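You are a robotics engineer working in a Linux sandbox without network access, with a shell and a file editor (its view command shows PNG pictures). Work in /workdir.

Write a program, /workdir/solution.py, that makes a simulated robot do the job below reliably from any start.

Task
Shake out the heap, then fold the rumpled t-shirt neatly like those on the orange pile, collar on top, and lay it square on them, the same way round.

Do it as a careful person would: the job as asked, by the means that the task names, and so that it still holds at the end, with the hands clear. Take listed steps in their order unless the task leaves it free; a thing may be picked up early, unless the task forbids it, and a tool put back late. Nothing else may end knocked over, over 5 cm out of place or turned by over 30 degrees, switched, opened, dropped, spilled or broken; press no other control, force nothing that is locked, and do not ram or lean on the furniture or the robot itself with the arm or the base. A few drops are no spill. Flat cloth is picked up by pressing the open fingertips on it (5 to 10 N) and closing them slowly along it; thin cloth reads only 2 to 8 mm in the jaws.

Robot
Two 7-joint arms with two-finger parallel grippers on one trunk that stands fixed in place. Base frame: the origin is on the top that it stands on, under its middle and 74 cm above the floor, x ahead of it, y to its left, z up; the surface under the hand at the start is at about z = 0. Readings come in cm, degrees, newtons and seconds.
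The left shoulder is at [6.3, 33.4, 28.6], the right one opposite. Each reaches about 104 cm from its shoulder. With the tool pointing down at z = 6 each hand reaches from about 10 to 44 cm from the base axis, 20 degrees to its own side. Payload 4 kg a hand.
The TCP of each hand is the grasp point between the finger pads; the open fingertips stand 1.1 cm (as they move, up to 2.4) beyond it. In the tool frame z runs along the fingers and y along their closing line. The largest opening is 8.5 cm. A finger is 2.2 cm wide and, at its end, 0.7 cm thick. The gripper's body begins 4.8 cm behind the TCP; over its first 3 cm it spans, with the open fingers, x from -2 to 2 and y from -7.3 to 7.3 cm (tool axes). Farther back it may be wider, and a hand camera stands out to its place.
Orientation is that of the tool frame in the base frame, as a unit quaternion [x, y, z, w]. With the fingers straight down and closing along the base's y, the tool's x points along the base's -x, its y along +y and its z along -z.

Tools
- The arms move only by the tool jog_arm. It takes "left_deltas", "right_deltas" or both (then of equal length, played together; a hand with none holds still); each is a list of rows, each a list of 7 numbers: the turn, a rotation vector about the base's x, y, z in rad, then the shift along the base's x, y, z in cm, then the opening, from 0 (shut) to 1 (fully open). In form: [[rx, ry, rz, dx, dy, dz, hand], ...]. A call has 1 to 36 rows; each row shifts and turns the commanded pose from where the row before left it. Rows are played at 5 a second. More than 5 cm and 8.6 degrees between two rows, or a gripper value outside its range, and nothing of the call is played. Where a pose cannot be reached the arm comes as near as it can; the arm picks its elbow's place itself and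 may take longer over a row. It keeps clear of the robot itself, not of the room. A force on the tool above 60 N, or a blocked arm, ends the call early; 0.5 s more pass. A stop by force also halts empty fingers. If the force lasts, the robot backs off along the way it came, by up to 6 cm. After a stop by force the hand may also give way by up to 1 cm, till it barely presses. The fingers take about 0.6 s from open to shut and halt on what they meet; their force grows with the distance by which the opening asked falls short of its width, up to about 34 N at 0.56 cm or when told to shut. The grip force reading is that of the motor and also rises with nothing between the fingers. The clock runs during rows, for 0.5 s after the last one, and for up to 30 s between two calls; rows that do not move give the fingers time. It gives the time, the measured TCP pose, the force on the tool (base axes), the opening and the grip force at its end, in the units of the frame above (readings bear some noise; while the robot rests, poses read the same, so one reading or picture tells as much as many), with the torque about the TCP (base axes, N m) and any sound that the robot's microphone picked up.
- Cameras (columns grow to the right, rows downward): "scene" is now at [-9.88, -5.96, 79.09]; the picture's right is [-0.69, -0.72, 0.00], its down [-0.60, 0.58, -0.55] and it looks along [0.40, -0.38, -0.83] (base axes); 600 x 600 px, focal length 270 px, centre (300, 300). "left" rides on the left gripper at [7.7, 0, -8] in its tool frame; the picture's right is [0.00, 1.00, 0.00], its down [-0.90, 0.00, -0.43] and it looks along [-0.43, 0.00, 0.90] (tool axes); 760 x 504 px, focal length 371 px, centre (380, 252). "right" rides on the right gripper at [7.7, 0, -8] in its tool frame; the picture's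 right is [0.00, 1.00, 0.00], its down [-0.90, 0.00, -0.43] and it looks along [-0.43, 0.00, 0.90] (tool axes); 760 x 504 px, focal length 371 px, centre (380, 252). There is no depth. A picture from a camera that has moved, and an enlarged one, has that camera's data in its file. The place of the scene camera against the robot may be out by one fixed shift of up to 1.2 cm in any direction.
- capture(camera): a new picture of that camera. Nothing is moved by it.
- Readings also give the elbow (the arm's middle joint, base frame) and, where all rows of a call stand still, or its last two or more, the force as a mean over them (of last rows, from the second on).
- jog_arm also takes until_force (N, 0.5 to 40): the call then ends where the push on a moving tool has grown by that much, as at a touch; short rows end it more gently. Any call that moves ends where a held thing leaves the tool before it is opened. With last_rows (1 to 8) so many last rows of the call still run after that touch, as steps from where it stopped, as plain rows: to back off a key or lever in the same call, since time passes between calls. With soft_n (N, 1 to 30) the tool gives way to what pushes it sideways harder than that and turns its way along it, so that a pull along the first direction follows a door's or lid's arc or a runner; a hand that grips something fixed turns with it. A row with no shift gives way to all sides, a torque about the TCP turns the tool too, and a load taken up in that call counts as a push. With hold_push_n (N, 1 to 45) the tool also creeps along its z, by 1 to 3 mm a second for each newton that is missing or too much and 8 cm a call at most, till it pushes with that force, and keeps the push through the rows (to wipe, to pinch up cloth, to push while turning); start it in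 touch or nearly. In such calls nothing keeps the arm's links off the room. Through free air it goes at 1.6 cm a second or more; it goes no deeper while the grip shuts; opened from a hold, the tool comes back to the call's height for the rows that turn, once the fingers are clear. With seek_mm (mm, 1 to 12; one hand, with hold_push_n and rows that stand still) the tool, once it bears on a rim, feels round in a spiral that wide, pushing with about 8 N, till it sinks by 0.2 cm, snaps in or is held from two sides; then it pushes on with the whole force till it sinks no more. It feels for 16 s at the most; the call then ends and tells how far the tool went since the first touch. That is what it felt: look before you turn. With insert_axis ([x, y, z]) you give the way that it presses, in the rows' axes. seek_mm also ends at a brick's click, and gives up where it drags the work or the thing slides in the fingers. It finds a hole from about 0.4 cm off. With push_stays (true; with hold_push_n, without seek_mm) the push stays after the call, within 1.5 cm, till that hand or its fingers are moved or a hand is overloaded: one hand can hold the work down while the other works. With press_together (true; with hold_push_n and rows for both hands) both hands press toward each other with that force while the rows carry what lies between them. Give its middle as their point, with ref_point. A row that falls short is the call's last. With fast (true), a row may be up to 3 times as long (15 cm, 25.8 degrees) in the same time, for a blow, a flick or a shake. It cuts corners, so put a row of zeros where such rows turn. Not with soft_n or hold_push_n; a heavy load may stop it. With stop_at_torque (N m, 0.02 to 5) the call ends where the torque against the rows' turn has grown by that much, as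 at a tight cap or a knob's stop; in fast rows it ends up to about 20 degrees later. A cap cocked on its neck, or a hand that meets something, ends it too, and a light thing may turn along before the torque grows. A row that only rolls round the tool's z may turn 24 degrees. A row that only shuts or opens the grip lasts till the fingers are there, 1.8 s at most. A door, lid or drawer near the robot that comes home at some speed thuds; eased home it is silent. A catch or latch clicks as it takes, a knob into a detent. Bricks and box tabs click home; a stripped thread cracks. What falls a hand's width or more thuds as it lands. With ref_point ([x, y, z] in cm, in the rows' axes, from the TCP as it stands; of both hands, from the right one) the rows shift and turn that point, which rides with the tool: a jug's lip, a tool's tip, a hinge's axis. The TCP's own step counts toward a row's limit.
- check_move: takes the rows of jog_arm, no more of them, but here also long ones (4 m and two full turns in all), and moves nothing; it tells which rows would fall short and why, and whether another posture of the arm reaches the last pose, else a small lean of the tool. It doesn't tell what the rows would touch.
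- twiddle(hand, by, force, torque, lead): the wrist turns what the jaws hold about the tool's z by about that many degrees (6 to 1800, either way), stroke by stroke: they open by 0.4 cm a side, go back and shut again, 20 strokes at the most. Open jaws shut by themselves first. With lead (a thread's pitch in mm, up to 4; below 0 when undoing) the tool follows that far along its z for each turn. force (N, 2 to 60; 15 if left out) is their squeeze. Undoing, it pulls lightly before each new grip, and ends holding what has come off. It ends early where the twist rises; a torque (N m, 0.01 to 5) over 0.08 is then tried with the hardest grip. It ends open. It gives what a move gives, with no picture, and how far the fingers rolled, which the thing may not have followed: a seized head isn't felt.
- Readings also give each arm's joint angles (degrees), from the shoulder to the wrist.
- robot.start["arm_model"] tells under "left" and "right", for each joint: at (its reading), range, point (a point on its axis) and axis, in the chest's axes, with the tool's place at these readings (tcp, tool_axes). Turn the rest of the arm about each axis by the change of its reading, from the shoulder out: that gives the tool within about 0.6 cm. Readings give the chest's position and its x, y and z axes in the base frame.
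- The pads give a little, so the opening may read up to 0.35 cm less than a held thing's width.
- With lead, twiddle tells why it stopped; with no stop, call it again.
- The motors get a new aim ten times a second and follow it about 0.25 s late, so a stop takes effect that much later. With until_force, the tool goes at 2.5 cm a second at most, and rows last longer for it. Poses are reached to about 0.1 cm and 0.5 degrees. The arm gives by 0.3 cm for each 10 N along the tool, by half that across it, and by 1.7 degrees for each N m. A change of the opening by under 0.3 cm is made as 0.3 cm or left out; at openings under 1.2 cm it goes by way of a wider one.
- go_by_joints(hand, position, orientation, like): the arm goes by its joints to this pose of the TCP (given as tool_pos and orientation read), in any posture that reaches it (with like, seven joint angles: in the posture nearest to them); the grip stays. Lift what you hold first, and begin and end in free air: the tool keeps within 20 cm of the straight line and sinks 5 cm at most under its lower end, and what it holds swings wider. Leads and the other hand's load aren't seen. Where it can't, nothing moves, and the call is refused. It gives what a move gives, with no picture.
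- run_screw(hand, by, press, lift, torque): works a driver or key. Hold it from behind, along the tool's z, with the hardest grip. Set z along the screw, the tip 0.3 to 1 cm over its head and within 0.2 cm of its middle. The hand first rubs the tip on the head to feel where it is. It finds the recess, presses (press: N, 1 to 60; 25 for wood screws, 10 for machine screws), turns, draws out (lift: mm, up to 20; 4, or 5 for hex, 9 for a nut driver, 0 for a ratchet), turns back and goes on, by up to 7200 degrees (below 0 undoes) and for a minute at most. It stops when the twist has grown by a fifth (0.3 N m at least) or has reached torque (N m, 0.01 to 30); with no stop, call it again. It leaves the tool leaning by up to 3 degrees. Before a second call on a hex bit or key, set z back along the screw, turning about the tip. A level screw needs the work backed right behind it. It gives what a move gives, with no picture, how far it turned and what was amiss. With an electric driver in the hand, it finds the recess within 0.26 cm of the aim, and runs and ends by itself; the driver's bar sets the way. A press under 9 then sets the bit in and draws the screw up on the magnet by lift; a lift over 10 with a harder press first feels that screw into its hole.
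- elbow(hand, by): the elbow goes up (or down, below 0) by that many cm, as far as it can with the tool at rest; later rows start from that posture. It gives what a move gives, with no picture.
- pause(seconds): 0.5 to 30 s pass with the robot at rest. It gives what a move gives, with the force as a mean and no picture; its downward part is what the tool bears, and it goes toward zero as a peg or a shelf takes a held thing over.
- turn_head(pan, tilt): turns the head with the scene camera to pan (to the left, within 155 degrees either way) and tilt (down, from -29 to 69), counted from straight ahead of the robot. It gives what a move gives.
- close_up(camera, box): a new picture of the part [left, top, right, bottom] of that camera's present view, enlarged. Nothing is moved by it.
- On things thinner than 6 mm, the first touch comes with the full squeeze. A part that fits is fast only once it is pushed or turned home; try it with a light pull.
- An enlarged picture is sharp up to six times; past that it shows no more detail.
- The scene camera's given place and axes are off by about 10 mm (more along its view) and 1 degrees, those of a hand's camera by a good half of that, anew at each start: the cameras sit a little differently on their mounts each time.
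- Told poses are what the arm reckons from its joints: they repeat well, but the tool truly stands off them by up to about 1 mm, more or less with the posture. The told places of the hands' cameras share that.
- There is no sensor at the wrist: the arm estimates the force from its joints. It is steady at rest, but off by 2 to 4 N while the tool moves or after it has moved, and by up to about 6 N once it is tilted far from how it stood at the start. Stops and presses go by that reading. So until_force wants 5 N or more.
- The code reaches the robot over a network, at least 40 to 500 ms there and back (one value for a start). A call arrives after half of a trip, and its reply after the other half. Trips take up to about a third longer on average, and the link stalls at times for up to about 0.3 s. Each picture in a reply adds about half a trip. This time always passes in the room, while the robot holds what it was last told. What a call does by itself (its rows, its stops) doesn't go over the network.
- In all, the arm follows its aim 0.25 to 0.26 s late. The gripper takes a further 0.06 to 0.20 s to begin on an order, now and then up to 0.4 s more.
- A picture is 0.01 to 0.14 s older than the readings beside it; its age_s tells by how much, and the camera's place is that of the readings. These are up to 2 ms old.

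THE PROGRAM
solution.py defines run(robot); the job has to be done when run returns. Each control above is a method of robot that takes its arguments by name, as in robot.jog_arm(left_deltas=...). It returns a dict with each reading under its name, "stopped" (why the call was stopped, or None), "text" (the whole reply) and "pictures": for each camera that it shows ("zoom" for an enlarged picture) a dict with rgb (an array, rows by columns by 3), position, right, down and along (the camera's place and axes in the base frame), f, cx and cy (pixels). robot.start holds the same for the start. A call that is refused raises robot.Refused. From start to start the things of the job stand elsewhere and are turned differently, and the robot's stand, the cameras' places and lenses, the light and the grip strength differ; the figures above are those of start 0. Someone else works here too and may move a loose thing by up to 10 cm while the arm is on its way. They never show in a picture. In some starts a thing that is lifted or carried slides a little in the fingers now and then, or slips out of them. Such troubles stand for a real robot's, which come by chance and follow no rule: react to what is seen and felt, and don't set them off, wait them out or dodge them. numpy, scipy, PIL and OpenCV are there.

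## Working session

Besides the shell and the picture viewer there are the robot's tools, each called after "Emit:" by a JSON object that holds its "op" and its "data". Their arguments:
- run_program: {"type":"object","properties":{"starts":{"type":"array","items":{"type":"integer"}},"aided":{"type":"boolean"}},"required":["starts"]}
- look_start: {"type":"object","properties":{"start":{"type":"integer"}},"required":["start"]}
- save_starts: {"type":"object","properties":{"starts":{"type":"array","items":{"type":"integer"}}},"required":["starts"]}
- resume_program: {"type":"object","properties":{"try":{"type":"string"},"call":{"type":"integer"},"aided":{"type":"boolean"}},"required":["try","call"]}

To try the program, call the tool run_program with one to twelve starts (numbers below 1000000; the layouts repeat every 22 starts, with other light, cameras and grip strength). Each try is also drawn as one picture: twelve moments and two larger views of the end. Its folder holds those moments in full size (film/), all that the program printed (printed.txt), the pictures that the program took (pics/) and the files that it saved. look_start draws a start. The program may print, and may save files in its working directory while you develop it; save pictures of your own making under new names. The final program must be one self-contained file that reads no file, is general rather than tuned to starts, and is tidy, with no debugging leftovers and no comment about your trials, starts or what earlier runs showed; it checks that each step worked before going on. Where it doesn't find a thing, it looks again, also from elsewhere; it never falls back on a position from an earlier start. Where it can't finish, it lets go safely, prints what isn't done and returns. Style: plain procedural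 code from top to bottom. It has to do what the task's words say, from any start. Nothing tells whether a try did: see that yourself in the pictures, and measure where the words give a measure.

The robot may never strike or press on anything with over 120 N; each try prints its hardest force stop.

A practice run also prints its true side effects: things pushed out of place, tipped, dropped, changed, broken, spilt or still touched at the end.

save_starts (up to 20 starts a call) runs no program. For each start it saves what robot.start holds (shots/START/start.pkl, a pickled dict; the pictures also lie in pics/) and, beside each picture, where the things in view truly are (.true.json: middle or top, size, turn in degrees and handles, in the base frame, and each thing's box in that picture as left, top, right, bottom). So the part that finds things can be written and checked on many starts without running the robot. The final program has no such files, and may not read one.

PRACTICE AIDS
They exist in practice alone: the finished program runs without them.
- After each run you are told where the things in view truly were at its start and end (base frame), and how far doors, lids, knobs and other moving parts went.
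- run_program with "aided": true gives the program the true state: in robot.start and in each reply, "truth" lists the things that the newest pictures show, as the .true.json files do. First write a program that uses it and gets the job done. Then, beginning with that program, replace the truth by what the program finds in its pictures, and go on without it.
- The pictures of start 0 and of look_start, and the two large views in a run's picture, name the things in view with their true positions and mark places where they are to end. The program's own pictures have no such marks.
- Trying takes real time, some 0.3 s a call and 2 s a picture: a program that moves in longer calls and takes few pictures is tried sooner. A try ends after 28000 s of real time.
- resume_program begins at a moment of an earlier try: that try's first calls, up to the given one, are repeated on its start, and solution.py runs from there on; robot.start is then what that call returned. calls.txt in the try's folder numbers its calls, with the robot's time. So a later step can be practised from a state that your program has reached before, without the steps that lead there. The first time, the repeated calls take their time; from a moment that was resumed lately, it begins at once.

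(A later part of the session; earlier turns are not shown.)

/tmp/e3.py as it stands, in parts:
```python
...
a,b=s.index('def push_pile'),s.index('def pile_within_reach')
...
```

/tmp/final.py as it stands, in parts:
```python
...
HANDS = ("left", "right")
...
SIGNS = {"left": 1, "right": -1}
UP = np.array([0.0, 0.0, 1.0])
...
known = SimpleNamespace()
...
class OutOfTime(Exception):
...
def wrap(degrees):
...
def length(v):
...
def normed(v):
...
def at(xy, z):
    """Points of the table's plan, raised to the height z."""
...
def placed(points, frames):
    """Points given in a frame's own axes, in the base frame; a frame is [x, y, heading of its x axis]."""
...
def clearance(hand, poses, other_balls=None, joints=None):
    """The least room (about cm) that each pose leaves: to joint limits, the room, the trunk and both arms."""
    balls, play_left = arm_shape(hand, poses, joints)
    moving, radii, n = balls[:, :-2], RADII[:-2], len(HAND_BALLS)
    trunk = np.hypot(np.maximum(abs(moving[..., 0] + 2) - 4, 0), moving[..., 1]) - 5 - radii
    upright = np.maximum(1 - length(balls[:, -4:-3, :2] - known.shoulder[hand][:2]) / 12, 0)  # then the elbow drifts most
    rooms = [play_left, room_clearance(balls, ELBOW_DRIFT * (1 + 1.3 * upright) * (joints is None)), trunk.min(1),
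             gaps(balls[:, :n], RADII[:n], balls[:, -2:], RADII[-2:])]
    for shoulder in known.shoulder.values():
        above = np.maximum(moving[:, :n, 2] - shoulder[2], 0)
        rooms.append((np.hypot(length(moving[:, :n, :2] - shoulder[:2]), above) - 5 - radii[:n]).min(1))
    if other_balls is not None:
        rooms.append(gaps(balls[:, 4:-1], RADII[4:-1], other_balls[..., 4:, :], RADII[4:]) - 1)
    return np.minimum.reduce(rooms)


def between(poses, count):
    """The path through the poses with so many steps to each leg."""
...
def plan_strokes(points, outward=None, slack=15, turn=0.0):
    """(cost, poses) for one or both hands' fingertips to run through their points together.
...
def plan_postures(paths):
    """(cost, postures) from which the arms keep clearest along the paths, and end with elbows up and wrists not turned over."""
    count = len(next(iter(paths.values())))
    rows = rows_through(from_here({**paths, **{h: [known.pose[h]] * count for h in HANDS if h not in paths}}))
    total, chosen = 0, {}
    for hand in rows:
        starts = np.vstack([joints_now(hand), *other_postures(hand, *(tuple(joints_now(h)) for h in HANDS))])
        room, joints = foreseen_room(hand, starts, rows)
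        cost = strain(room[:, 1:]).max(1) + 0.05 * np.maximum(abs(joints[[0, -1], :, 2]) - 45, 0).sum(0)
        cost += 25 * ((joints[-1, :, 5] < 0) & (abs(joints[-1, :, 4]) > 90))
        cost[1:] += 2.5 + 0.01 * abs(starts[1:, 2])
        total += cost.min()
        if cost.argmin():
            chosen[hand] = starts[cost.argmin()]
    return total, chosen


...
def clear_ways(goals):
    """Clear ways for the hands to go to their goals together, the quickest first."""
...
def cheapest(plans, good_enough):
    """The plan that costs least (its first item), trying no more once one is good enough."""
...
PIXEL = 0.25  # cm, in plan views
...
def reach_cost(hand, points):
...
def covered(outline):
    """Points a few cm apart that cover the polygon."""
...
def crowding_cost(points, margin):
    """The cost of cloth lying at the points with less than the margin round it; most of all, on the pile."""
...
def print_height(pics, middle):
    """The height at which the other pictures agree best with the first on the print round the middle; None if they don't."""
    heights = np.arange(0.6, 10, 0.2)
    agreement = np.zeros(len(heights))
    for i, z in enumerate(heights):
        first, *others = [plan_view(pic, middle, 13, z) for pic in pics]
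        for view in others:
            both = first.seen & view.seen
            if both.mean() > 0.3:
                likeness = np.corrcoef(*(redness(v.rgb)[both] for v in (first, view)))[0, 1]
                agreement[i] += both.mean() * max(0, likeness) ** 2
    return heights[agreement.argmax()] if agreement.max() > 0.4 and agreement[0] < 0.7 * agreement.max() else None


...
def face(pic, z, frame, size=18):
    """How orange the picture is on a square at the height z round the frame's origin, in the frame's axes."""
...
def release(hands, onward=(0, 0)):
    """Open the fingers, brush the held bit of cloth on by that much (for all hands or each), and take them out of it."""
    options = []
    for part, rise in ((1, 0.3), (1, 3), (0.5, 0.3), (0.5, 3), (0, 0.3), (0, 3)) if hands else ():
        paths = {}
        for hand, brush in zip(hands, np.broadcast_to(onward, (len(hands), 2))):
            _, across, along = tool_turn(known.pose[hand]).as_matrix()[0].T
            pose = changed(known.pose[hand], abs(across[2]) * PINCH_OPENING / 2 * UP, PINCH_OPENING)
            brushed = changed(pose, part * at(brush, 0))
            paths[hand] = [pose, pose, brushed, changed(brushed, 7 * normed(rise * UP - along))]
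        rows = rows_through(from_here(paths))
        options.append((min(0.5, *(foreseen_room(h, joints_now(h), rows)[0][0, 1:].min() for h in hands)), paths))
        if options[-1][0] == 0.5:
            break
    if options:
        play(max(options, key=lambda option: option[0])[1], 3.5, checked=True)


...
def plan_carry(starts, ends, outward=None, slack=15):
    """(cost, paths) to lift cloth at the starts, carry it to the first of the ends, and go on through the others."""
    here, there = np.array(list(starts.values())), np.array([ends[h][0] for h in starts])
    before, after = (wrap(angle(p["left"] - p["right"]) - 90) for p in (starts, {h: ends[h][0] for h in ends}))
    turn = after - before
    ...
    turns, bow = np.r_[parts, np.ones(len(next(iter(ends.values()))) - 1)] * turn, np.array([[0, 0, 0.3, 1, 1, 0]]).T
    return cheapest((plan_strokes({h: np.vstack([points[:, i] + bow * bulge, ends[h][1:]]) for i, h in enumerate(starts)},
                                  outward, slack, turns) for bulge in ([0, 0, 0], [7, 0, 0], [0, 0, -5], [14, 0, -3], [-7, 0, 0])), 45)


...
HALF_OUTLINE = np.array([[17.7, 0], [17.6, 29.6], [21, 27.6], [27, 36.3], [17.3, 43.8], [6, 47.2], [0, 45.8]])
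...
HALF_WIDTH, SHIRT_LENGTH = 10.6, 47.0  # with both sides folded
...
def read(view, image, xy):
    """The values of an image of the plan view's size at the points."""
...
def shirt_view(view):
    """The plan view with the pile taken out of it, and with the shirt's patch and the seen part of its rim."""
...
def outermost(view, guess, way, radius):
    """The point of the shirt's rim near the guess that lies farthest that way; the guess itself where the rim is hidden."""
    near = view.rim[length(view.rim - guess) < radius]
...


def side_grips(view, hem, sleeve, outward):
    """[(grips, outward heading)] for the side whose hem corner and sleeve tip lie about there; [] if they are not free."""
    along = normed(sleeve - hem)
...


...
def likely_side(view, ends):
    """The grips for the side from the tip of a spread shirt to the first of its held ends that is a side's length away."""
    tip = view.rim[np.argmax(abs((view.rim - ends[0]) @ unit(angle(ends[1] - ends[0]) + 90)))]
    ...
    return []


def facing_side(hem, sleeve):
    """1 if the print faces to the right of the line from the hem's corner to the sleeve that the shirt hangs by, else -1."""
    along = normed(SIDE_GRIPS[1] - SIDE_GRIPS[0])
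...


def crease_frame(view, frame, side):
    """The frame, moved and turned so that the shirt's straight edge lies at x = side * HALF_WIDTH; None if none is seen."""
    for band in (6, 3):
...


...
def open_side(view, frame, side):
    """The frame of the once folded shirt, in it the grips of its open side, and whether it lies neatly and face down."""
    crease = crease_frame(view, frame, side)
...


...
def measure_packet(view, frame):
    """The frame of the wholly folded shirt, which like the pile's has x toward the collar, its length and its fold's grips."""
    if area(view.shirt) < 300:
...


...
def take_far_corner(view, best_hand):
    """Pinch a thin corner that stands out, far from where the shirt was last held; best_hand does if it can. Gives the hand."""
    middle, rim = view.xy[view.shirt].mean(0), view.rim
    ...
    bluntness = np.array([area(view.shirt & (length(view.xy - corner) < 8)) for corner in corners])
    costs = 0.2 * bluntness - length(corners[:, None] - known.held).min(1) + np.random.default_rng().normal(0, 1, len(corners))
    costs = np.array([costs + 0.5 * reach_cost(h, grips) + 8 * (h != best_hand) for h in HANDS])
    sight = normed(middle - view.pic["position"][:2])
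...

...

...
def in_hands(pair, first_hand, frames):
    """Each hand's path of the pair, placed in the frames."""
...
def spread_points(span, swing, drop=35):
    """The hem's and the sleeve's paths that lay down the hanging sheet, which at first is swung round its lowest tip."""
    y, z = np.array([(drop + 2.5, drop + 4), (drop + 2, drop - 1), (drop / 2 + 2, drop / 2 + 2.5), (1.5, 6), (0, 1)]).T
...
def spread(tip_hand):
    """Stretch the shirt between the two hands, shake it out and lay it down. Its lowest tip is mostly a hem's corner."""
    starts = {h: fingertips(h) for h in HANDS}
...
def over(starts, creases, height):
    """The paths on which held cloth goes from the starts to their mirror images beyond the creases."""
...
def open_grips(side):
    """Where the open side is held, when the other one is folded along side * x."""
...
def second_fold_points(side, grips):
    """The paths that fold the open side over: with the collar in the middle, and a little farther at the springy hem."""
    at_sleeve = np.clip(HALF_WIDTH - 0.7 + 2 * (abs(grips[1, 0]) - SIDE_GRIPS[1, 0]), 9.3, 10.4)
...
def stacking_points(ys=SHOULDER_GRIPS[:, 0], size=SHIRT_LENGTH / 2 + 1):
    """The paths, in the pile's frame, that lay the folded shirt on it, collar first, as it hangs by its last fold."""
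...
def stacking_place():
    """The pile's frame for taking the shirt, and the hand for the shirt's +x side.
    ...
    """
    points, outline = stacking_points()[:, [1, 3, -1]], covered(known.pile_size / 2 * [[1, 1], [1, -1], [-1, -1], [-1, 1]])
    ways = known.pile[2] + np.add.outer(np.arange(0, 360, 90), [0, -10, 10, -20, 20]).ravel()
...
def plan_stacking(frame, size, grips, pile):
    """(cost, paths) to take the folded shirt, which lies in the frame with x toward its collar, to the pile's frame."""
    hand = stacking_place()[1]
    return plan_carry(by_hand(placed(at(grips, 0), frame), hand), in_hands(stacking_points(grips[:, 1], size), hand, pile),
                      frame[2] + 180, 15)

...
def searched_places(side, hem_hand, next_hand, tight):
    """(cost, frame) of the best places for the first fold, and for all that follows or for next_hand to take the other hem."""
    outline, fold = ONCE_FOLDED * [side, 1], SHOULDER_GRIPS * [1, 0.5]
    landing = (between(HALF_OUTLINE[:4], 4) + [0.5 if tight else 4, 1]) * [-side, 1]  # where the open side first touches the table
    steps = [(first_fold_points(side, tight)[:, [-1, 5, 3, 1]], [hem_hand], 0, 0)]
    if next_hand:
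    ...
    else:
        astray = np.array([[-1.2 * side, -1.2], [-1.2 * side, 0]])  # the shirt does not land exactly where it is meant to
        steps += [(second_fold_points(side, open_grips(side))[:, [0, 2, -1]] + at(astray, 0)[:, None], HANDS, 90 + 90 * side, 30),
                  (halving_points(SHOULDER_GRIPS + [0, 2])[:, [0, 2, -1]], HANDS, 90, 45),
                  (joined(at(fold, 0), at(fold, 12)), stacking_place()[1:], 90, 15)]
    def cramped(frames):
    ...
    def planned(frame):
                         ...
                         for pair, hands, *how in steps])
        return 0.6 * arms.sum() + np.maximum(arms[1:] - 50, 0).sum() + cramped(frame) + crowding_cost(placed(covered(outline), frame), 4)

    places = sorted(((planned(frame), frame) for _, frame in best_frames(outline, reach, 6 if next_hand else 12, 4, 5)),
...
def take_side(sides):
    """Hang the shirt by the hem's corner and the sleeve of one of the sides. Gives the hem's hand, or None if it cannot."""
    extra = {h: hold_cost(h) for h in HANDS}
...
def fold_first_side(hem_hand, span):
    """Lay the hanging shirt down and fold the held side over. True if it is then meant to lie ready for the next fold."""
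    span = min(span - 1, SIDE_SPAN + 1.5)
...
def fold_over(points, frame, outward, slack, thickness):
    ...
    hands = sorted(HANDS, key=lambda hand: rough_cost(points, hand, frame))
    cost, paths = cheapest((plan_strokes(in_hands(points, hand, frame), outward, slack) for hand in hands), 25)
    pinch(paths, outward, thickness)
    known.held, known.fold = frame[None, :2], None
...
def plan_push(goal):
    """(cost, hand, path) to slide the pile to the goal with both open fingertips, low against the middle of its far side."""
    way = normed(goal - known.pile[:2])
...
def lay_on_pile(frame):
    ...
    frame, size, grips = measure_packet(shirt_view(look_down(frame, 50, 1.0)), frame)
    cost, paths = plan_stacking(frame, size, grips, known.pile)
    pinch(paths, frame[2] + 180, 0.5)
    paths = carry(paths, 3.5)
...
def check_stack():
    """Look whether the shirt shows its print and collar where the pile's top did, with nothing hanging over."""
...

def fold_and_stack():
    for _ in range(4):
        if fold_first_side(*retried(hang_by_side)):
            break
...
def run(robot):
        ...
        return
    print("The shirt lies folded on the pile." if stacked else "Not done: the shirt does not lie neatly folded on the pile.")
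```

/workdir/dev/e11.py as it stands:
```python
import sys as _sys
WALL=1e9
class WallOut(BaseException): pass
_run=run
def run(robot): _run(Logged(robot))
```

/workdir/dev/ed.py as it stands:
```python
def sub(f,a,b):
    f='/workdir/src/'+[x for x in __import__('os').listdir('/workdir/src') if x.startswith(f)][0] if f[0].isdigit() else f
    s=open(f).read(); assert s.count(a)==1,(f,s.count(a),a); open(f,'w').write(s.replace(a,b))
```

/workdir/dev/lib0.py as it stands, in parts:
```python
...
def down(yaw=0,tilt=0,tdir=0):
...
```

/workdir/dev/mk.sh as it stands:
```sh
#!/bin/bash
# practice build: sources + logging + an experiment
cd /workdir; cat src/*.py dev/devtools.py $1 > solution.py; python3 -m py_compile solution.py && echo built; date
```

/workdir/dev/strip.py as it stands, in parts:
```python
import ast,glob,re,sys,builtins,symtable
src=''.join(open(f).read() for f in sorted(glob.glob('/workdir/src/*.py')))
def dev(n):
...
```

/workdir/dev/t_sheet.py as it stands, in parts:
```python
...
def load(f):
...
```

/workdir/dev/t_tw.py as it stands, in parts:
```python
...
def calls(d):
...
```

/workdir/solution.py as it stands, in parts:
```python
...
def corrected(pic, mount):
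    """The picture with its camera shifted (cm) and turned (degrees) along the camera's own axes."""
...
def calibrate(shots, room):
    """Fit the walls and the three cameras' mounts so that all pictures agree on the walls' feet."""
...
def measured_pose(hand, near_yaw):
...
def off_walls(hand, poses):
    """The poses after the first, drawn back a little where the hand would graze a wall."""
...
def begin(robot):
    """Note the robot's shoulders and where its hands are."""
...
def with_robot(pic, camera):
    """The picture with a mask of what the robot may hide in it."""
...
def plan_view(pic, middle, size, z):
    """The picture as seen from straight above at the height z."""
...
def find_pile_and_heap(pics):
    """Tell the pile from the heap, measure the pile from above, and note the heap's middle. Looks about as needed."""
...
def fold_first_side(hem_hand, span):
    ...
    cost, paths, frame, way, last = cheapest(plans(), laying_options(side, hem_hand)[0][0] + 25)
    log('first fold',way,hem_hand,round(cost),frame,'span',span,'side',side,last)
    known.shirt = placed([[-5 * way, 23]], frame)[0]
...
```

```bash
cd /workdir; cp /tmp/final.py /tmp/final0.py; cat > /tmp/e6.py <<'E'
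exec(open('/workdir/dev/ed.py').read())
import glob
def S(a,b):
    fs=[f for f in glob.glob('/workdir/src/*.py') if a in open(f).read()]; assert len(fs)==1,(a,fs); sub(fs[0],a,b)
def W(a,indent):
    "break the line at the | mark"
    x,y=a.split('¦'); S(x+' '+y,x+'\n'+' '*indent+y)
S('''    upright = np.maximum(1 - length(balls[:, -4:-3, :2] - known.shoulder[hand][:2]) / 12, 0)  # then the elbow drifts most
''','''    # An elbow drifts most when it stands upright over its shoulder.
    upright = np.maximum(1 - length(balls[:, -4:-3, :2] - known.shoulder[hand][:2]) / 12, 0)
''')
S('from which the arms keep clearest along the paths, and end with elbows up and wrists not turned over.','from which the arms keep clearest along the paths, and end with elbows up and wrists plain.')
W('np.interp(np.arange(21), [0, 7, 13, 20],¦np.minimum([first',27)
W('enumerate(islice(clear_ways(goals), 12))),¦least + 12)',20)
W('known.shoulder[h][:2])¦for h, p in zip(HANDS, (left, right))]',12)
W('reach_cost(h, target[None] + 30 * UP)[0]¦+ 0.05',15)
W('for aside in asides¦for pose in viewing_poses',13)
S("The height at which the other pictures agree best with the first on the print round the middle; None if they don't.","The height at which the other pictures agree with the first on the print round the middle; else None.")
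S("Open the fingers, brush the held bit of cloth on by that much (for all hands or each), and take them out of it.","Open the fingers, brush the held cloth on by that much (for all hands or each), and take them out of it.")
S('''    return cheapest((plan_strokes({h: np.vstack([points[:, i] + bow * bulge, ends[h][1:]]) for i, h in enumerate(starts)},
                                  outward, slack, turns) for bulge in ([0, 0, 0], [7, 0, 0], [0, 0, -5], [14, 0, -3], [-7, 0, 0])), 45)
''','''    ways = ({h: np.vstack([points[:, i] + bow * bulge, ends[h][1:]]) for i, h in enumerate(starts)}
            for bulge in ([0, 0, 0], [7, 0, 0], [0, 0, -5], [14, 0, -3], [-7, 0, 0]))
    return cheapest((plan_strokes(way, outward, slack, turns) for way in ways), 45)
''')
W('known.pose[h][2]) * UP)]¦for h, path in paths.items()}, step)',16)
W('/ PIXEL, -1, 0)[::-1],¦order=1, mode="nearest")\n\n\ndef shirt_view',27)
S("The point of the shirt's rim near the guess that lies farthest that way; the guess itself where the rim is hidden.","The point of the shirt's rim near the guess that lies farthest that way; the guess where the rim is hidden.")
S("[(grips, outward heading)] for the side whose hem corner and sleeve tip lie about there; [] if they are not free.","[(grips, outward heading)] for the side whose hem corner and sleeve tip lie about there; [] if not free.")
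S("The grips for the side from the tip of a spread shirt to the first of its held ends that is a side's length away.","The grips for the side from a spread shirt's tip to the first of its held ends that is a side's length away.")
S("1 if the print faces to the right of the line from the hem's corner to the sleeve that the shirt hangs by, else -1.","1 if the hanging shirt's print faces to the right of the line from the hem's corner to the sleeve, else -1.")
S("The frame, moved and turned so that the shirt's straight edge lies at x = side * HALF_WIDTH; None if none is seen.","The frame, moved and turned so that the shirt's straight edge lies at x = side * HALF_WIDTH; else None.")
S("The frame of the once folded shirt, in it the grips of its open side, and whether it lies neatly and face down.","The once folded shirt's frame, in it the grips of its open side, and whether it lies neatly and face down.")
W('[side * HALF_WIDTH, 45]], edge)¦for side, edge',21)
S("The frame of the wholly folded shirt, which like the pile's has x toward the collar, its length and its fold's grips.","The wholly folded shirt's frame (x toward the collar, like the pile's), its length and its fold's grips.")
W('[5, 40])).sum()¦+ 0.02',15)
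S("Pinch a thin corner that stands out, far from where the shirt was last held; best_hand does if it can. Gives the hand.","Pinch a thin corner far from where the shirt was last held, with best_hand if it can. Gives the hand.")
S('known.held).min(1) + np.random.default_rng().normal(0, 1, len(corners))','known.held).min(1)\n    costs += np.random.default_rng().normal(0, 1, len(corners))')
S("The hem's and the sleeve's paths that lay down the hanging sheet, which at first is swung round its lowest tip.","The hem's and the sleeve's paths that lay down the hanging sheet, at first swung round its lowest tip.")
S("Stretch the shirt between the two hands, shake it out and lay it down. Its lowest tip is mostly a hem's corner.","Stretch the shirt between the hands, shake it out and lay it down. Its lowest tip is mostly a hem's corner.")
S("The paths that fold the open side over: with the collar in the middle, and a little farther at the springy hem.","The paths that fold the open side over: the collar comes in the middle, and the springy hem goes farther.")
S('''    points, outline = stacking_points()[:, [1, 3, -1]], covered(''','''    points = stacking_points()[:, [1, 3, -1]]
    outline = covered(''')
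W('for hand in HANDS), frame)¦for extra, frame in options)',13)
S('''hand), in_hands(stacking_points(grips[:, 1], size), hand, pile),
                      frame[2] + 180, 15)''','''hand),
                      in_hands(stacking_points(grips[:, 1], size), hand, pile), frame[2] + 180, 15)''')
S("(cost, frame) of the best places for the first fold, and for all that follows or for next_hand to take the other hem.","(cost, frame) of the best places for the first fold and all that follows, or for next_hand to take the hem.")
S('''    landing = (between(HALF_OUTLINE[:4], 4) + [0.5 if tight else 4, 1]) * [-side, 1]  # where the open side first touches the table
''','''    # Where the open side first touches the table.
    landing = (between(HALF_OUTLINE[:4], 4) + [0.5 if tight else 4, 1]) * [-side, 1]
''')
S('''  # the shirt does not land exactly where it is meant to
        steps += [(second_fold_points(side, open_grips(side))[:, [0, 2, -1]] + at(astray, 0)[:, None], HANDS, 90 + 90 * side, 30),
''','''  # room for a shirt that lands a little off
        second = second_fold_points(side, open_grips(side))[:, [0, 2, -1]] + at(astray, 0)[:, None]
        steps += [(second, HANDS, 90 + 90 * side, 30),
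''')
S('''        return 0.6 * arms.sum() + np.maximum(arms[1:] - 50, 0).sum() + cramped(frame) + crowding_cost(placed(covered(outline), frame), 4)
''','''        return (0.6 * arms.sum() + np.maximum(arms[1:] - 50, 0).sum() + cramped(frame)
                + crowding_cost(placed(covered(outline), frame), 4))
''')
W('stacking_place()[0])[0]¦for _, frame in places])',29)
W('zip(places, stacking)),¦key=lambda',24)
S("Hang the shirt by the hem's corner and the sleeve of one of the sides. Gives the hem's hand, or None if it cannot.","Hang the shirt by the hem's corner and the sleeve of one of the sides. Gives the hem's hand, or None.")
S("Lay the hanging shirt down and fold the held side over. True if it is then meant to lie ready for the next fold.","Lay the hanging shirt down and fold the held side over. True if it is meant to lie ready for the next fold.")
W('/ 2 * normed(apart))]¦for h, sign in SIGNS.items()})',12)
S("(cost, hand, path) to slide the pile to the goal with both open fingertips, low against the middle of its far side.","(cost, hand, path) to slide the pile to the goal with both open fingertips low against its far side.")
W('[facing + wrap(heading - facing)] * 2,¦np.outer',22)
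S('"Not done: the shirt does not lie neatly folded on the pile.")','"Not done: the shirt is not neatly on the pile.")')
S('''    cost, paths = cheapest((plan_strokes(in_hands(points, hand, frame), outward, slack) for hand in hands), 25)
    log('! fold',round(cost))''','''    _, paths = cheapest((plan_strokes(in_hands(points, hand, frame), outward, slack) for hand in hands), 25)
    log('! fold',round(_))''')
S('''    cost, paths = plan_stacking(frame, size, grips, known.pile)
    log('! move',round(cost))''','''    _, paths = plan_stacking(frame, size, grips, known.pile)
    log('! move',round(_))''')
S('''def fold_and_stack():
''','''def fold_and_stack():
    """Do the job once, from wherever the shirt lies."""
''')
E
python3 /tmp/e6.py && python3 dev/strip.py /tmp/final.py && awk 'length>120{print NR": "$0}' /tmp/final.py; bash dev/mk.sh dev/e11.py; sed -n '/^# -* the job/,$p' /tmp/final.py; grep -n "cost, paths, frame, way, last" /tmp/final.py
cat > /tmp/t5.py <<'E'
exec(open('/workdir/dev/t_sheet.py').read().split("if __name__")[0])
import re
known.misses=0
def log(*a):
    if a[0] in('! packet','! done'): print(*a,end=' ')
DEV=SimpleNamespace(truth=0)
for d in sorted(glob.glob('/workdir/runs/021_start*')):
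    n=0
    for l in open(d+'/log.txt'):
        m=re.match(r'\[(\d+) ',l); n=int(m[1]) if m else n
        try:
            if l.startswith('FRAME packet'):
                fr=np.array(l.split('[')[1][:-2].split(),float); v,_=load(f'{d}/view_{n:03d}_packet.pkl'); print(d[-2:],end=' '); measure_packet(shirt_view(v),fr); print('ok')
            if l.startswith('! done'):
                v,_=load(sorted(glob.glob(d+'/view_*_pile.pkl'))[0]); known.pile_face=face(v.pic,v.z,known.pile)
                v,_=load(f'{d}/view_{n:03d}_endclose.pkl'); look_down=lambda *a:v; print(d[-2:],end=' '); check_stack(); print('ok')
        except Untidy as e: print('UNTIDY')
E
python3 /tmp/t5.py
```

```text
unused {'run'}
2191 lines; long: []
built
# ---------------------------------------------------------------- the job

TIME_LIMIT = 13200  # seconds of real time, after which the folding is not begun anew
HEAD_START = 2500  # so much earlier, the shirt is no longer taken back off the pile


def retried(step, *arguments):
    """Do a step, and again with a new look if the hands lost the cloth or found no way."""
    for _ in range(2):
        try:
            return step(*arguments)
        except Untidy:
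            raise
        except Failed as why:
            print(f"Trying again: {why}.")
            let_go()
    return step(*arguments)


def free_sides(view):
    """The grips for the sides by which the shirt can be hung, going by its outline and by how it was laid down."""
    sides = fitted_sides(view)
    if not sides and known.fold:
        frame, grips, _ = open_side(view, *known.fold)
        if abs(length(grips[1] - grips[0]) - SIDE_SPAN) < 5:
            outward = unit(frame[2] + 90 + 90 * known.fold[1])
            sides = side_grips(view, *placed(grips, frame) + INSET * outward, outward)
    if not sides and len(known.held) == 2:
        sides = likely_side(view, known.held)
    return sides


def hang_by_side():
    """Shake the shirt out until one side lies free, and hang it by that. Gives the hem's hand and the hands' span."""
    for _ in range(10):
        if time.monotonic() + HEAD_START * (known.held is None) > known.deadline:
            raise OutOfTime
        if known.held is None:
            loosen()
        view = find_shirt()
        hem_hand = area(view.shirt) > 700 and take_side(free_sides(view))
        if not hem_hand:
            shake_out(take_far_corner(view, OTHER[spread_places()[0][-1]]))
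            continue
        span = stretch(48)
        if span < 32:
            raise Failed("the hands do not hold one side of the shirt")
        if span < 45:
            return hem_hand, span
        spread(hem_hand)
    raise Failed("the shirt did not come open")


def fold_and_stack():
    """Do the job once, from wherever the shirt lies."""
    for _ in range(4):
        if fold_first_side(*retried(hang_by_side)):
            break
    frame = retried(fold_second_side, *known.fold)
    frame = retried(fold_in_half, frame)
    retried(lay_on_pile, frame)
    retried(check_stack)


def run(robot):
    begin(robot)
    known.deadline = time.monotonic() + TIME_LIMIT
    known.held = known.fold = known.home = None
    troubles = Failed, robot.Refused, ValueError  # the last comes of a picture with nothing in it to measure
    try:
        pics = survey()
        map_reach()
        find_pile_and_heap(pics)
        spread_places()
    except troubles as why:
        print(f"Not done, and nothing was touched: {why}.")
        return
    stacked = False
    for _ in range(25):
        try:
            let_go()
            fold_and_stack()
            stacked = True
            break
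        except troubles as why:
            print(f"Starting over: {why}.")
        except OutOfTime:
            print("It is too late to start over.")
            break
    try:
        let_go()
        if known.home is not None:
            retried(pile_home)
            if stacked:
                retried(check_stack)
    except troubles as why:
        print(f"Not done: {why}.")
        return
    print("The shirt lies folded on the pile." if stacked else "Not done: the shirt is not neatly on the pile.")
1965:    cost, paths, frame, way, last = cheapest(plans(), laying_options(side, hem_hand)[0][0] + 25)
47 ! packet [23.8 23.2] 84 31.125 ok
47 ! packet [25.  22.9] 91 43.125 ok
47 ! packet [24.9 22.9] 91 43.5625 ok
47 ! packet [24.9 22.9] 91 42.875 ok
47 ! done 95 [-0.4  0.8] -4.0 beyond 3.1 UNTIDY
48 ! packet [22.7 21.4] 90 28.375 ok
48 ! done 90 [ 0.3 -2. ] -5.0 beyond 1.6 ok
50 ! packet [22.9 20.5] 92 42.0625 ok
50 ! done 94 [1.  0.3] 1.0 beyond 1.5 ok
51 ! packet [21.7 20.9] 96 41.5625 ok
52 ! packet [23.5 22.7] 93 35.3125 ok
52 ! done 87 [-0.  -1.2] -1.0 beyond 5.1 UNTIDY
55 ! packet [23.5 21.4] 93 42.6875 ok
55 ! done 97 [ 0.5 -0.5] -5.0 beyond 0.9 ok
56 ! packet [23.3 23.3] 91 29.25 ok
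56 ! done 96 [ 3.  -0.5] -5.0 beyond 2.9 UNTIDY
57 ! packet [24.4 21.5] 94 43.5625 ok
57 ! done 98 [ 0.2 -0.5] -3.0 beyond 2.0 ok
58 ! packet [24.1 23.6] 91 44.625 ok
58 ! done 97 [-0.5  0.5] 4.0 beyond 2.6 UNTIDY
62 ! packet [24.1 21.7] 93 48.875 ok
62 ! done 92 [-0.4 -1.7] -4.0 beyond 2.1 ok
64 ! packet [20.7 22.2] 89 16.8125 UNTIDY
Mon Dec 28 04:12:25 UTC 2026
```

```bash
cd /workdir; cat > /tmp/e7.py <<'E'
exec(open('/workdir/dev/ed.py').read())
sub('85','    cost, paths, frame, way, last = cheapest(','    _, paths, frame, way, last = cheapest(')
sub('85',"log('first fold',way,hem_hand,round(cost)","log('first fold',way,hem_hand,round(_)")
sub('99','''    troubles = Failed, robot.Refused, ValueError  # the last comes of a picture with nothing in it to measure
''','''    troubles = Failed, robot.Refused, ValueError, cv2.error  # the last two: a picture with nothing in it to measure
''')
E
python3 /tmp/e7.py; python3 dev/strip.py /workdir/solution.py && python3 -m py_compile solution.py && cp solution.py /tmp/tested_v1.py
cat > /tmp/t6.py <<'E'
# replay of the search for the pile with the tidy file
import sys,glob,pickle,json,re; sys.path.insert(0,'/workdir/dev')
exec(open('/workdir/solution.py').read()); from layouts import ROOM
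from PIL import Image
def loadpic(p):
    pic={k:np.array(v) if isinstance(v,list) else v for k,v in json.load(open(p[:-4]+'.json')).items()}; pic['rgb']=np.array(Image.open(p).convert('RGB')); return pic
for d in sys.argv[1:]:
    i=int(d.split('start')[-1]); s=pickle.load(open(f'/workdir/shots/{i%22}/start.pkl','rb')); begin(SimpleNamespace(start=s)); known.room=np.array(ROOM[i%22],float)
    ps=sorted(glob.glob(d+'/pics/*.png')); f=open(d+'/calls.pkl','rb')
    shots=[(p.split('_')[-1][:-4],with_robot(loadpic(p),p.split('_')[-1][:-4])) for p in ps[:3]]; ps=ps[3:]
    for l in open(d+'/log.txt'):
        if l.startswith('! pile at'): break
        m=re.match(r'\[(\d+) (\w+)',l)
        if not m: continue
        if m[2]=='capture':
            c=l.split("'")[3]
            while not ps[0].endswith(c+'.png'): ps.pop(0)
            shots.append((c,with_robot(loadpic(ps.pop(0)),c)))
        else:
            known.reading=pickle.load(f)[2]
            for h in HANDS: known.pose[h]=measured_pose(h,0)
    known.room,known.mount=calibrate(shots[:9],known.room); pics=[corrected(p,known.mount[c]) for c,p in shots]; later=pics[9:]; known.scene=pics[8]
    look_down=lambda t,size,z,**k: plan_view(later.pop(0),t,size,z)
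    find_pile_and_heap(pics[:9]); print(d,known.pile,known.pile_size,known.pile_top,known.shirt,known.pile_face.shape)
    rows=off_walls('left',np.array([known.pose['left']]*3)); assert rows.shape==(3,7)
E
python3 /tmp/t6.py runs/021_start52 runs/021_start57 runs/021_start48; head -32 solution.py
```

```text
unused {'run'}
2191 lines; long: []
runs/021_start52 [ 54.70147705 -25.17982101 201.80141068] [23.16549492 20.84430122] 3.200000000000001 [ 32.5501906  -58.30844981] (72, 72)
"""Shake out a rumpled t-shirt, fold it like those on the pile, and lay it square on them.

1. Find the walls, the pile and the heap.
2. Shake the shirt out, and spread it between both hands until one of its sides lies free.
3. Hang it by that side, lay it face down, and fold that side over; then the other side; then the shoulders.
4. Lift it by the last fold and lay it on the pile, collar on top and the same way round.

Each step is checked in a picture or by the fingers' opening. One that failed is done again, or the shirt is
shaken out anew. Lengths are in cm and angles in degrees.
"""
import time
from functools import cache as remembered
from itertools import islice, product
from types import SimpleNamespace

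import cv2
import numpy as np
from scipy.ndimage import distance_transform_edt, map_coordinates
from scipy.optimize import least_squares
from scipy.spatial.transform import Rotation
from scipy.stats import theilslopes

HANDS = ("left", "right")
OTHER = {"left": "right", "right": "left"}
SIGNS = {"left": 1, "right": -1}
UP = np.array([0.0, 0.0, 1.0])

# What the program knows so far: the robot, its last reading, the room, the pile and the cameras' mounts.
known = SimpleNamespace()


class Failed(Exception):
Traceback (most recent call last):
  File "/tmp/t6.py", line 24, in <module>
    find_pile_and_heap(pics[:9]); print(d,known.pile,known.pile_size,known.pile_top,known.shirt,known.pile_face.shape)
    ~~~~~~~~~~~~~~~~~~^^^^^^^^^^
  File "<string>", line 1158, in find_pile_and_heap
  File "/tmp/t6.py", line 23, in <lambda>
    look_down=lambda t,size,z,**k: plan_view(later.pop(0),t,size,z)
                                             ~~~~~~~~~^^^
IndexError: pop from empty list
```

```bash
cd /workdir; sed -n 1150,1170p solution.py; sed -i 's/    look_down=lambda t,size,z,\*\*k: plan_view(later.pop(0),t,size,z)/    look_down=lambda t,size,z,**k: print("look",t,size) or plan_view(pics[-1],t,size,z)/' /tmp/t6.py; python3 /tmp/t6.py runs/021_start57 runs/021_start64 runs/021_start48 runs/021_start47 2>&1 | tail -20; grep -m1 -B6 "! pile at" runs/021_start57/log.txt | cut -c1-200
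```

```text
    """Tell the pile from the heap, measure the pile from above, and note the heap's middle. Looks about as needed."""
    for along in (20.0, 45.0, 70.0, 30.0):
        view = common_view(pics, (30, 0), 170, 3.0)
        cores = blobs(cv2.morphologyEx(solid(view.cloth).astype(np.uint8), cv2.MORPH_OPEN, disc(4)), 120)[:2]
        if len(cores) == 2:
            cores.sort(key=lambda blob: -box_of(view, blob)[2] * blob.sum() ** 0.25)
            middles = [view.xy[blob].mean(0) for blob in cores]
            for pile, known.shirt in (middles, middles[::-1]):
                view = look_down(pile, 44, 4.0)
                pics, rough = [view.pic] + pics, pile_in(view, known.shirt)
                top = rough and print_height(pics, rough[0])
                found = top and pile_in(plan_view(view.pic, pile, 44, top), known.shirt)
                if found:
                    known.pile, known.pile_size = found
                    known.pile_top, known.pile_face = top, face(view.pic, top, known.pile)
                    return
        pics = [look_down(wall_foot(known.room, 0, along, -40.0), 60, 0, distance=50).pic] + pics
    raise Failed("the pile and the heap were not both found")


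# ---------------------------------------------------------------- gripping and carrying cloth
look [65.43176512 23.12088489] 44
look [45.99914651 39.70526316] 44
runs/021_start57 [ 42.24914932  43.45526123 326.30992889] [23.02005577 20.80125618] 4.200000000000001 [65.43176512 23.12088489] (72, 72)
look [63.86761488 25.75626064] 44
look [44.98958675 40.04345687] 44
runs/021_start64 [ 40.58410263  44.44284821 321.3401947 ] [22.76232719 20.5758934 ] 4.000000000000001 [63.86761488 25.75626064] (72, 72)
look [ 0.68767213 55.01832787] 44
runs/021_start48 [-2.35347748e-02  5.49838524e+01  3.36801407e+02] [22.74884224 20.77924728] 4.200000000000001 [31.38736467 46.89044045] (72, 72)
look [34.00242853 40.90955454] 44
runs/021_start47 [ 34.60570526  40.85461426 316.04161835] [23.01573372 21.2996788 ] 3.800000000000001 [53.27337786  9.12637166] (72, 72)
[7 capture {'camera': 'left'}]
[8 capture {'camera': 'right'}]
[9 turn_head0 t=10.3 wall=1/19] L[53.5 11.9 36.1] y25 l0,-0 w8.5 F[0.7 0.8 0.2] R[28.  -5.2 35.7] y12 l7,-7 w8.5 F[ 0.  -1.2 -0.8]  
[10 capture {'camera': 'scene'}]
[11 jog_arm8 t=18.0 wall=6/46] L[43.1 37.3 36.8] y84 l0,10 w8.5 F[ 1.  -2.2  1. ]  
[12 capture {'camera': 'left'}]
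! pile at [ 42.3  43.4 326.3] [23.  20.8] 92 4.200000000000001
```

Emit:
{"op": "run_program", "data": {"starts": [105,106,107,108,109,110,111,112,113,114,115,116], "aided": false}}

```text
start 105: the program ran to its end; ended at 343 s after 132 calls; force stops 0; side effects: none; picture: runs/022_start105/film.png
truly, at the start (base frame, cm): orange club t-shirt middle [53.7, 12.6, 3.5], its own corners (two of the hem, then the upper outer ends) [[47.5, 17.8, 0.2], [54.7, 14.6, 0.1], [48.9, 3.7, 0.1], [53.3, 22.0, 0.3]], the middle of its top edge [57.7, 2.8, 0.2], 17% lying open; folded orange t-shirt middle [31.6, 39.7, 3.1], turned -138.0 degrees; folded orange t-shirt middle [32.3, 39.1, 1.0], turned -141.0 degrees
truly, at the end (base frame, cm): orange club t-shirt middle [31.1, 41.7, 5.3], its own corners (two of the hem, then the upper outer ends) [[39.1, 36.6, 5.0], [30.6, 29.1, 4.7], [38.4, 41.6, 5.2], [33.7, 35.9, 5.2]], the middle of its top edge [39.9, 33.3, 4.4], 30% lying open; folded orange t-shirt middle [32.3, 40.7, 3.1], turned -136.0 degrees; folded orange t-shirt middle [32.5, 39.3, 1.0], turned -140.0 degrees
The shirt lies folded on the pile.

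start 106: the program ran to its end; ended at 945 s after 327 calls; force stops 0; side effects: none; picture: runs/022_start106/film.png
truly, at the start (base frame, cm): orange club t-shirt middle [35.9, -59.2, 3.5], its own corners (two of the hem, then the upper outer ends) [[42.8, -55.0, 0.2], [37.6, -60.8, 0.1], [29.0, -52.0, 0.1], [45.0, -61.8, 0.3]], the middle of its top edge [25.4, -60.1, 0.2], 17% lying open; folded orange t-shirt middle [47.7, -26.3, 3.1], turned 138.0 degrees; folded orange t-shirt middle [47.5, -27.4, 1.0], turned 135.0 degrees
truly, at the end (base frame, cm): orange club t-shirt middle [47.8, -25.5, 5.7], its own corners (two of the hem, then the upper outer ends) [[41.0, -35.9, 6.5], [34.3, -26.6, 5.5], [45.5, -30.8, 4.8], [45.3, -26.0, 5.4]], the middle of its top edge [40.9, -34.1, 6.7], 26% lying open; folded orange t-shirt middle [47.7, -26.3, 3.1], turned 138.0 degrees; folded orange t-shirt middle [47.5, -27.4, 1.0], turned 135.0 degrees
Trying again: the shirt slipped from the fingers.
Starting over: the first fold is not neat.
Starting over: the first fold is not neat.
Starting over: the first fold is not neat.
The shirt lies folded on the pile.

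start 107: the program ran to its end; ended at 1358 s after 542 calls; force stops 0; side effects: none; picture: runs/022_start107/film.png
truly, at the start (base frame, cm): orange club t-shirt middle [62.9, 27.3, 3.5], its own corners (two of the hem, then the upper outer ends) [[58.5, 34.1, 0.2], [64.4, 29.0, 0.1], [55.8, 20.2, 0.1], [65.3, 36.5, 0.3]], the middle of its top edge [64.0, 16.8, 0.2], 17% lying open; folded orange t-shirt middle [35.3, 35.9, 3.1], turned -146.0 degrees; folded orange t-shirt middle [35.8, 35.0, 1.0], turned -149.0 degrees
truly, at the end (base frame, cm): orange club t-shirt middle [34.9, 35.1, 5.3], its own corners (two of the hem, then the upper outer ends) [[45.5, 28.5, 5.5], [33.6, 22.2, 4.7], [37.7, 25.2, 4.5], [33.9, 30.4, 5.5]], the middle of its top edge [42.1, 27.0, 5.1], 29% lying open; folded orange t-shirt middle [35.2, 36.5, 3.1], turned -148.0 degrees; folded orange t-shirt middle [35.7, 35.2, 1.0], turned -149.0 degrees
Trying again: the shirt slipped from the fingers.
Trying again: the fingers did not shut on cloth.
Starting over: the shirt slipped from the fingers.
Trying again: the shirt's tip was not caught.
Starting over: the first fold is not neat.
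Starting over: the first fold is not neat.
Starting over: the shirt does not lie neatly and square on the pile.
Trying again: the shirt slipped from the fingers.
Starting over: the shirt does not lie neatly and square on the pile.
It is too late to start over.
Not done: the shirt is not neatly on the pile.

start 108: the program ran to its end; ended at 328 s after 120 calls; force stops 0; side effects: none; picture: runs/022_start108/film.png
truly, at the start (base frame, cm): orange club t-shirt middle [63.8, 25.9, 3.5], its own corners (two of the hem, then the upper outer ends) [[56.9, 30.2, 0.2], [64.5, 28.1, 0.1], [60.5, 16.5, 0.1], [62.0, 35.2, 0.3]], the middle of its top edge [69.4, 16.9, 0.2], 17% lying open; folded orange t-shirt middle [40.3, 44.4, 3.1], turned -127.0 degrees; folded orange t-shirt middle [41.9, 44.4, 1.0], turned -130.0 degrees
truly, at the end (base frame, cm): orange club t-shirt middle [39.3, 44.6, 5.8], its own corners (two of the hem, then the upper outer ends) [[47.9, 41.1, 4.5], [43.5, 36.7, 5.8], [45.8, 45.7, 5.6], [42.2, 38.6, 7.3]], the middle of its top edge [47.6, 36.9, 4.4], 25% lying open; folded orange t-shirt middle [40.3, 44.4, 3.1], turned -127.0 degrees; folded orange t-shirt middle [41.9, 44.4, 1.0], turned -130.0 degrees
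The shirt lies folded on the pile.

start 109: the program ran to its end; ended at 254 s after 96 calls; force stops 0; side effects: none; picture: runs/022_start109/film.png
truly, at the start (base frame, cm): orange club t-shirt middle [64.1, 19.3, 3.5], its own corners (two of the hem, then the upper outer ends) [[61.2, 26.8, 0.2], [66.0, 20.6, 0.1], [55.8, 13.7, 0.1], [68.3, 27.8, 0.3]], the middle of its top edge [63.1, 8.7, 0.2], 17% lying open; folded orange t-shirt middle [34.9, 38.6, 3.1], turned -147.0 degrees; folded orange t-shirt middle [35.4, 37.7, 1.0], turned -149.0 degrees
truly, at the end (base frame, cm): orange club t-shirt middle [34.3, 39.8, 5.3], its own corners (two of the hem, then the upper outer ends) [[47.9, 34.5, 5.4], [33.6, 30.6, 6.3], [36.0, 33.8, 5.7], [34.9, 36.5, 4.7]], the middle of its top edge [41.4, 30.7, 4.3], 30% lying open; folded orange t-shirt middle [34.9, 38.6, 3.1], turned -147.0 degrees; folded orange t-shirt middle [35.4, 37.7, 1.0], turned -149.0 degrees
The shirt lies folded on the pile.

start 110: the program ran to its end; ended at 471 s after 179 calls; force stops 0; side effects: none; picture: runs/022_start110/film.png
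truly, at the start (base frame, cm): orange club t-shirt middle [36.0, -47.4, 3.5], its own corners (two of the hem, then the upper outer ends) [[42.6, -42.8, 0.2], [37.8, -48.9, 0.1], [28.6, -40.7, 0.1], [45.3, -49.4, 0.3]], the middle of its top edge [25.6, -49.1, 0.2], 17% lying open; folded orange t-shirt middle [49.7, -25.6, 3.1], turned 142.0 degrees; folded orange t-shirt middle [49.6, -27.2, 1.0], turned 140.0 degrees
truly, at the end (base frame, cm): orange club t-shirt middle [50.2, -25.7, 5.4], its own corners (two of the hem, then the upper outer ends) [[47.6, -37.3, 5.0], [41.0, -30.9, 5.0], [46.2, -32.0, 4.8], [50.2, -28.5, 4.6]], the middle of its top edge [43.4, -35.4, 4.3], 28% lying open; folded orange t-shirt middle [49.7, -25.6, 3.1], turned 142.0 degrees; folded orange t-shirt middle [49.6, -27.2, 1.0], turned 140.0 degrees
Trying again: a hand was held up on its way.
Starting over: the first fold is not neat.
The shirt lies folded on the pile.

start 111: the program ran to its end; ended at 950 s after 317 calls; force stops 0; side effects: none; picture: runs/022_start111/film.png
truly, at the start (base frame, cm): orange club t-shirt middle [52.2, 8.1, 3.5], its own corners (two of the hem, then the upper outer ends) [[46.7, 14.0, 0.2], [53.4, 10.0, 0.1], [46.4, -0.1, 0.1], [53.0, 17.5, 0.3]], the middle of its top edge [55.1, -2.1, 0.2], 17% lying open; folded orange t-shirt middle [32.7, 38.8, 3.1], turned -131.0 degrees; folded orange t-shirt middle [34.1, 38.5, 1.0], turned -133.0 degrees
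truly, at the end (base frame, cm): orange club t-shirt middle [32.7, 44.6, 5.6], its own corners (two of the hem, then the upper outer ends) [[44.5, 47.7, 5.3], [39.8, 36.5, 5.6], [37.6, 43.0, 5.5], [34.0, 46.6, 5.4]], the middle of its top edge [43.0, 38.2, 4.3], 28% lying open; folded orange t-shirt middle [33.1, 43.7, 3.1], turned -119.0 degrees; folded orange t-shirt middle [34.8, 43.1, 1.0], turned -124.0 degrees
Starting over: the first fold is not neat.
Starting over: the sides are not folded neatly.
The shirt lies folded on the pile.

start 112: the program ran to its end; ended at 1132 s after 436 calls; force stops 0; side effects: none; picture: runs/022_start112/film.png
truly, at the start (base frame, cm): orange club t-shirt middle [57.6, 15.0, 3.5], its own corners (two of the hem, then the upper outer ends) [[51.5, 20.2, 0.2], [58.6, 17.1, 0.1], [52.9, 6.1, 0.1], [57.2, 24.4, 0.3]], the middle of its top edge [61.8, 5.2, 0.2], 17% lying open; folded orange t-shirt middle [37.1, 38.1, 3.1], turned -140.0 degrees; folded orange t-shirt middle [37.7, 37.3, 1.0], turned -142.0 degrees
truly, at the end (base frame, cm): orange club t-shirt middle [37.2, 37.5, 5.4], its own corners (two of the hem, then the upper outer ends) [[48.1, 32.2, 4.7], [40.0, 27.8, 4.3], [43.0, 32.9, 4.6], [37.2, 31.9, 5.7]], the middle of its top edge [44.5, 28.1, 3.7], 28% lying open; folded orange t-shirt middle [37.1, 38.1, 3.1], turned -140.0 degrees; folded orange t-shirt middle [37.7, 37.3, 1.0], turned -142.0 degrees
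Starting over: the first fold is not neat.
Starting over: the first fold is not neat.
Starting over: the first fold is not neat.
Starting over: the shirt does not lie neatly and square on the pile.
Starting over: the first fold is not neat.
Trying again: a hand was held up on its way.
Trying again: the fingers did not shut on cloth.
The shirt lies folded on the pile.

start 113: the program ran to its end; ended at 2671 s after 850 calls; force stops 0; side effects: none; picture: runs/022_start113/film.png
truly, at the start (base frame, cm): orange club t-shirt middle [53.3, 9.1, 3.5], its own corners (two of the hem, then the upper outer ends) [[49.1, 16.0, 0.2], [54.9, 10.8, 0.1], [46.2, 2.1, 0.1], [55.8, 18.2, 0.3]], the middle of its top edge [54.3, -1.4, 0.2], 17% lying open; folded orange t-shirt middle [34.2, 40.8, 3.1], turned -130.0 degrees; folded orange t-shirt middle [35.7, 40.5, 1.0], turned -132.0 degrees
truly, at the end (base frame, cm): orange club t-shirt middle [36.9, 2.5, 1.0], its own corners (two of the hem, then the upper outer ends) [[53.1, 14.4, 1.1], [60.3, 10.1, 1.5], [28.0, -2.3, 0.7], [31.2, -4.8, 5.4]], the middle of its top edge [19.4, -5.9, 0.2], 47% lying open; folded orange t-shirt middle [34.2, 40.8, 3.1], turned -130.0 degrees; folded orange t-shirt middle [35.7, 40.5, 1.0], turned -132.0 degrees
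again: an arm would come too near something.
Starting over: an arm would come too near something.
Trying again: an arm would come too near something.
Trying again: an arm would come too near something.
Starting over: an arm would come too near something.
Trying again: an arm would come too near something.
Trying again: an arm would come too near something.
Starting over: an arm would come too near something.
Trying again: an arm would come too near something.
Trying again: an arm would come too near something.
Starting over: an arm would come too near something.
Trying again: an arm would come too near something.
Trying again: an arm would come too near something.
Starting over: an arm would come too near something.
Trying again: an arm would come too near something.
Trying again: an arm would come too near something.
Starting over: an arm would come too near something.
Trying again: an arm would come too near something.
Trying again: an arm would come too near something.
Starting over: an arm would come too near something.
Trying again: an arm would come too near something.
Trying again: an arm would come too near something.
Starting over: an arm would come too near something.
Trying again: an arm would come too near something.
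Trying again: an arm would come too near something.
Starting over: an arm would come too near something.
Trying again: an arm would come too near something.
Trying again: an arm would come too near something.
Starting over: an arm would come too near something.
Trying again: an arm would come too near something.
Trying again: an arm would come too near something.
Starting over: an arm would come too near something.
Trying again: an arm would come too near something.
Trying again: an arm would come too near something.
Starting over: an arm would come too near something.
Trying again: an arm would come too near something.
Trying again: an arm would come too near something.
Starting over: an arm would come too near something.
Trying again: an arm would come too near something.
Trying again: an arm would come too near something.
Starting over: an arm would come too near something.
Trying again: an arm would come too near something.
Trying again: an arm would come too near something.
Starting over: an arm would come too near something.
Trying again: an arm would come too near something.
Trying again: an arm would come too near something.
Starting over: an arm would come too near something.
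Not done: the shirt is not neatly on the pile.

start 114: the program ran to its end; ended at 1426 s after 493 calls; force stops 0; side effects: pressed on wally- with the arm or base; picture: runs/022_start114/film.png
truly, at the start (base frame, cm): orange club t-shirt middle [31.5, 46.7, 3.5], its own corners (two of the hem, then the upper outer ends) [[23.7, 44.7, 0.2], [30.4, 48.7, 0.1], [36.0, 37.7, 0.1], [23.6, 51.8, 0.3]], the middle of its top edge [41.9, 44.4, 0.2], 17% lying open
truly, at the end (base frame, cm): orange club t-shirt middle [-0.6, 55.8, 5.9], its own corners (two of the hem, then the upper outer ends) [[11.3, 55.7, 5.0], [6.0, 45.3, 5.3], [-0.5, 52.9, 4.6], [1.3, 52.4, 6.9]], the middle of its top edge [9.2, 49.7, 5.6], 26% lying open; folded orange t-shirt middle [0.7, 55.7, 3.1], turned -111.0 degrees; folded orange t-shirt middle [2.6, 55.6, 1.0], turned -111.0 degrees
Trying again: a hand was held up on its way.
Trying again: a hand was held up on its way.
Starting over: a hand was held up on its way.
Trying again: a hand was held up on its way.
Trying again: a hand was held up on its way.
Starting over: the first fold is not neat.
Starting over: the first fold is not neat.
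The shirt lies folded on the pile.

start 115: the program ran to its end; ended at 1354 s after 552 calls; force stops 0; side effects: none; picture: runs/022_start115/film.png
truly, at the start (base frame, cm): orange club t-shirt middle [56.9, 15.3, 3.5], its own corners (two of the hem, then the upper outer ends) [[52.3, 21.9, 0.2], [58.4, 17.0, 0.1], [50.0, 8.0, 0.1], [59.0, 24.5, 0.3]], the middle of its top edge [58.3, 4.7, 0.2], 17% lying open; folded orange t-shirt middle [39.1, 48.3, 3.1], turned -134.0 degrees; folded orange t-shirt middle [40.0, 48.0, 1.0], turned -137.0 degrees
truly, at the end (base frame, cm): orange club t-shirt middle [39.9, 48.7, 5.4], its own corners (two of the hem, then the upper outer ends) [[52.4, 44.8, 4.5], [41.0, 38.2, 5.6], [44.9, 45.5, 5.8], [43.8, 43.0, 5.9]], the middle of its top edge [47.9, 40.6, 4.3], 29% lying open; folded orange t-shirt middle [39.1, 48.3, 3.1], turned -134.0 degrees; folded orange t-shirt middle [40.0, 48.0, 1.0], turned -137.0 degrees
Trying again: the shirt slipped from the fingers.
Trying again: the shirt's tip was not caught.
Starting over: the first fold is not neat.
Trying again: the shirt's tip was not caught.
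Trying again: an arm would come too near something.
Starting over: the shirt is not folded like those on the pile.
Starting over: the first fold is not neat.
Trying again: an arm would come too near something.
Starting over: the shirt is not folded like those on the pile.
Starting over: the first fold is not neat.
The shirt lies folded on the pile.

start 116: the program ran to its end; ended at 1649 s after 642 calls; force stops 0; side effects: none; picture: runs/022_start116/film.png
truly, at the start (base frame, cm): orange club t-shirt middle [54.9, 16.0, 3.5], its own corners (two of the hem, then the upper outer ends) [[51.4, 23.2, 0.2], [56.7, 17.5, 0.1], [47.1, 9.8, 0.1], [58.4, 24.8, 0.3]], the middle of its top edge [54.8, 5.4, 0.2], 17% lying open; folded orange t-shirt middle [38.2, 43.5, 3.1], turned -159.0 degrees; folded orange t-shirt middle [39.2, 43.1, 1.0], turned -162.0 degrees
truly, at the end (base frame, cm): orange club t-shirt middle [38.1, 42.7, 5.4], its own corners (two of the hem, then the upper outer ends) [[50.2, 37.2, 4.3], [31.8, 31.6, 4.2], [39.5, 34.0, 4.8], [39.6, 36.6, 5.4]], the middle of its top edge [40.0, 31.3, 4.1], 31% lying open; folded orange t-shirt middle [38.1, 43.6, 3.1], turned -160.0 degrees; folded orange t-shirt middle [39.2, 43.1, 1.0], turned -162.0 degrees
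Trying again: the shirt slipped from the fingers.
Starting over: a hand was held up with the shirt in it.
Starting over: the shirt does not lie neatly and square on the pile.
Starting over: the first fold is not neat.
Starting over: the shirt does not lie neatly and square on the pile.
Trying again: the fingers did not shut on cloth.
Starting over: the first fold is not neat.
Trying again: an arm would come too near something.
Trying again: the fingers did not shut on cloth.
Starting over: the fingers did not shut on cloth.
Starting over: the first fold is not neat.
Starting over: the shirt does not lie neatly and square on the pile.
It is too late to start over.
Not done: the shirt is not neatly on the pile.
```

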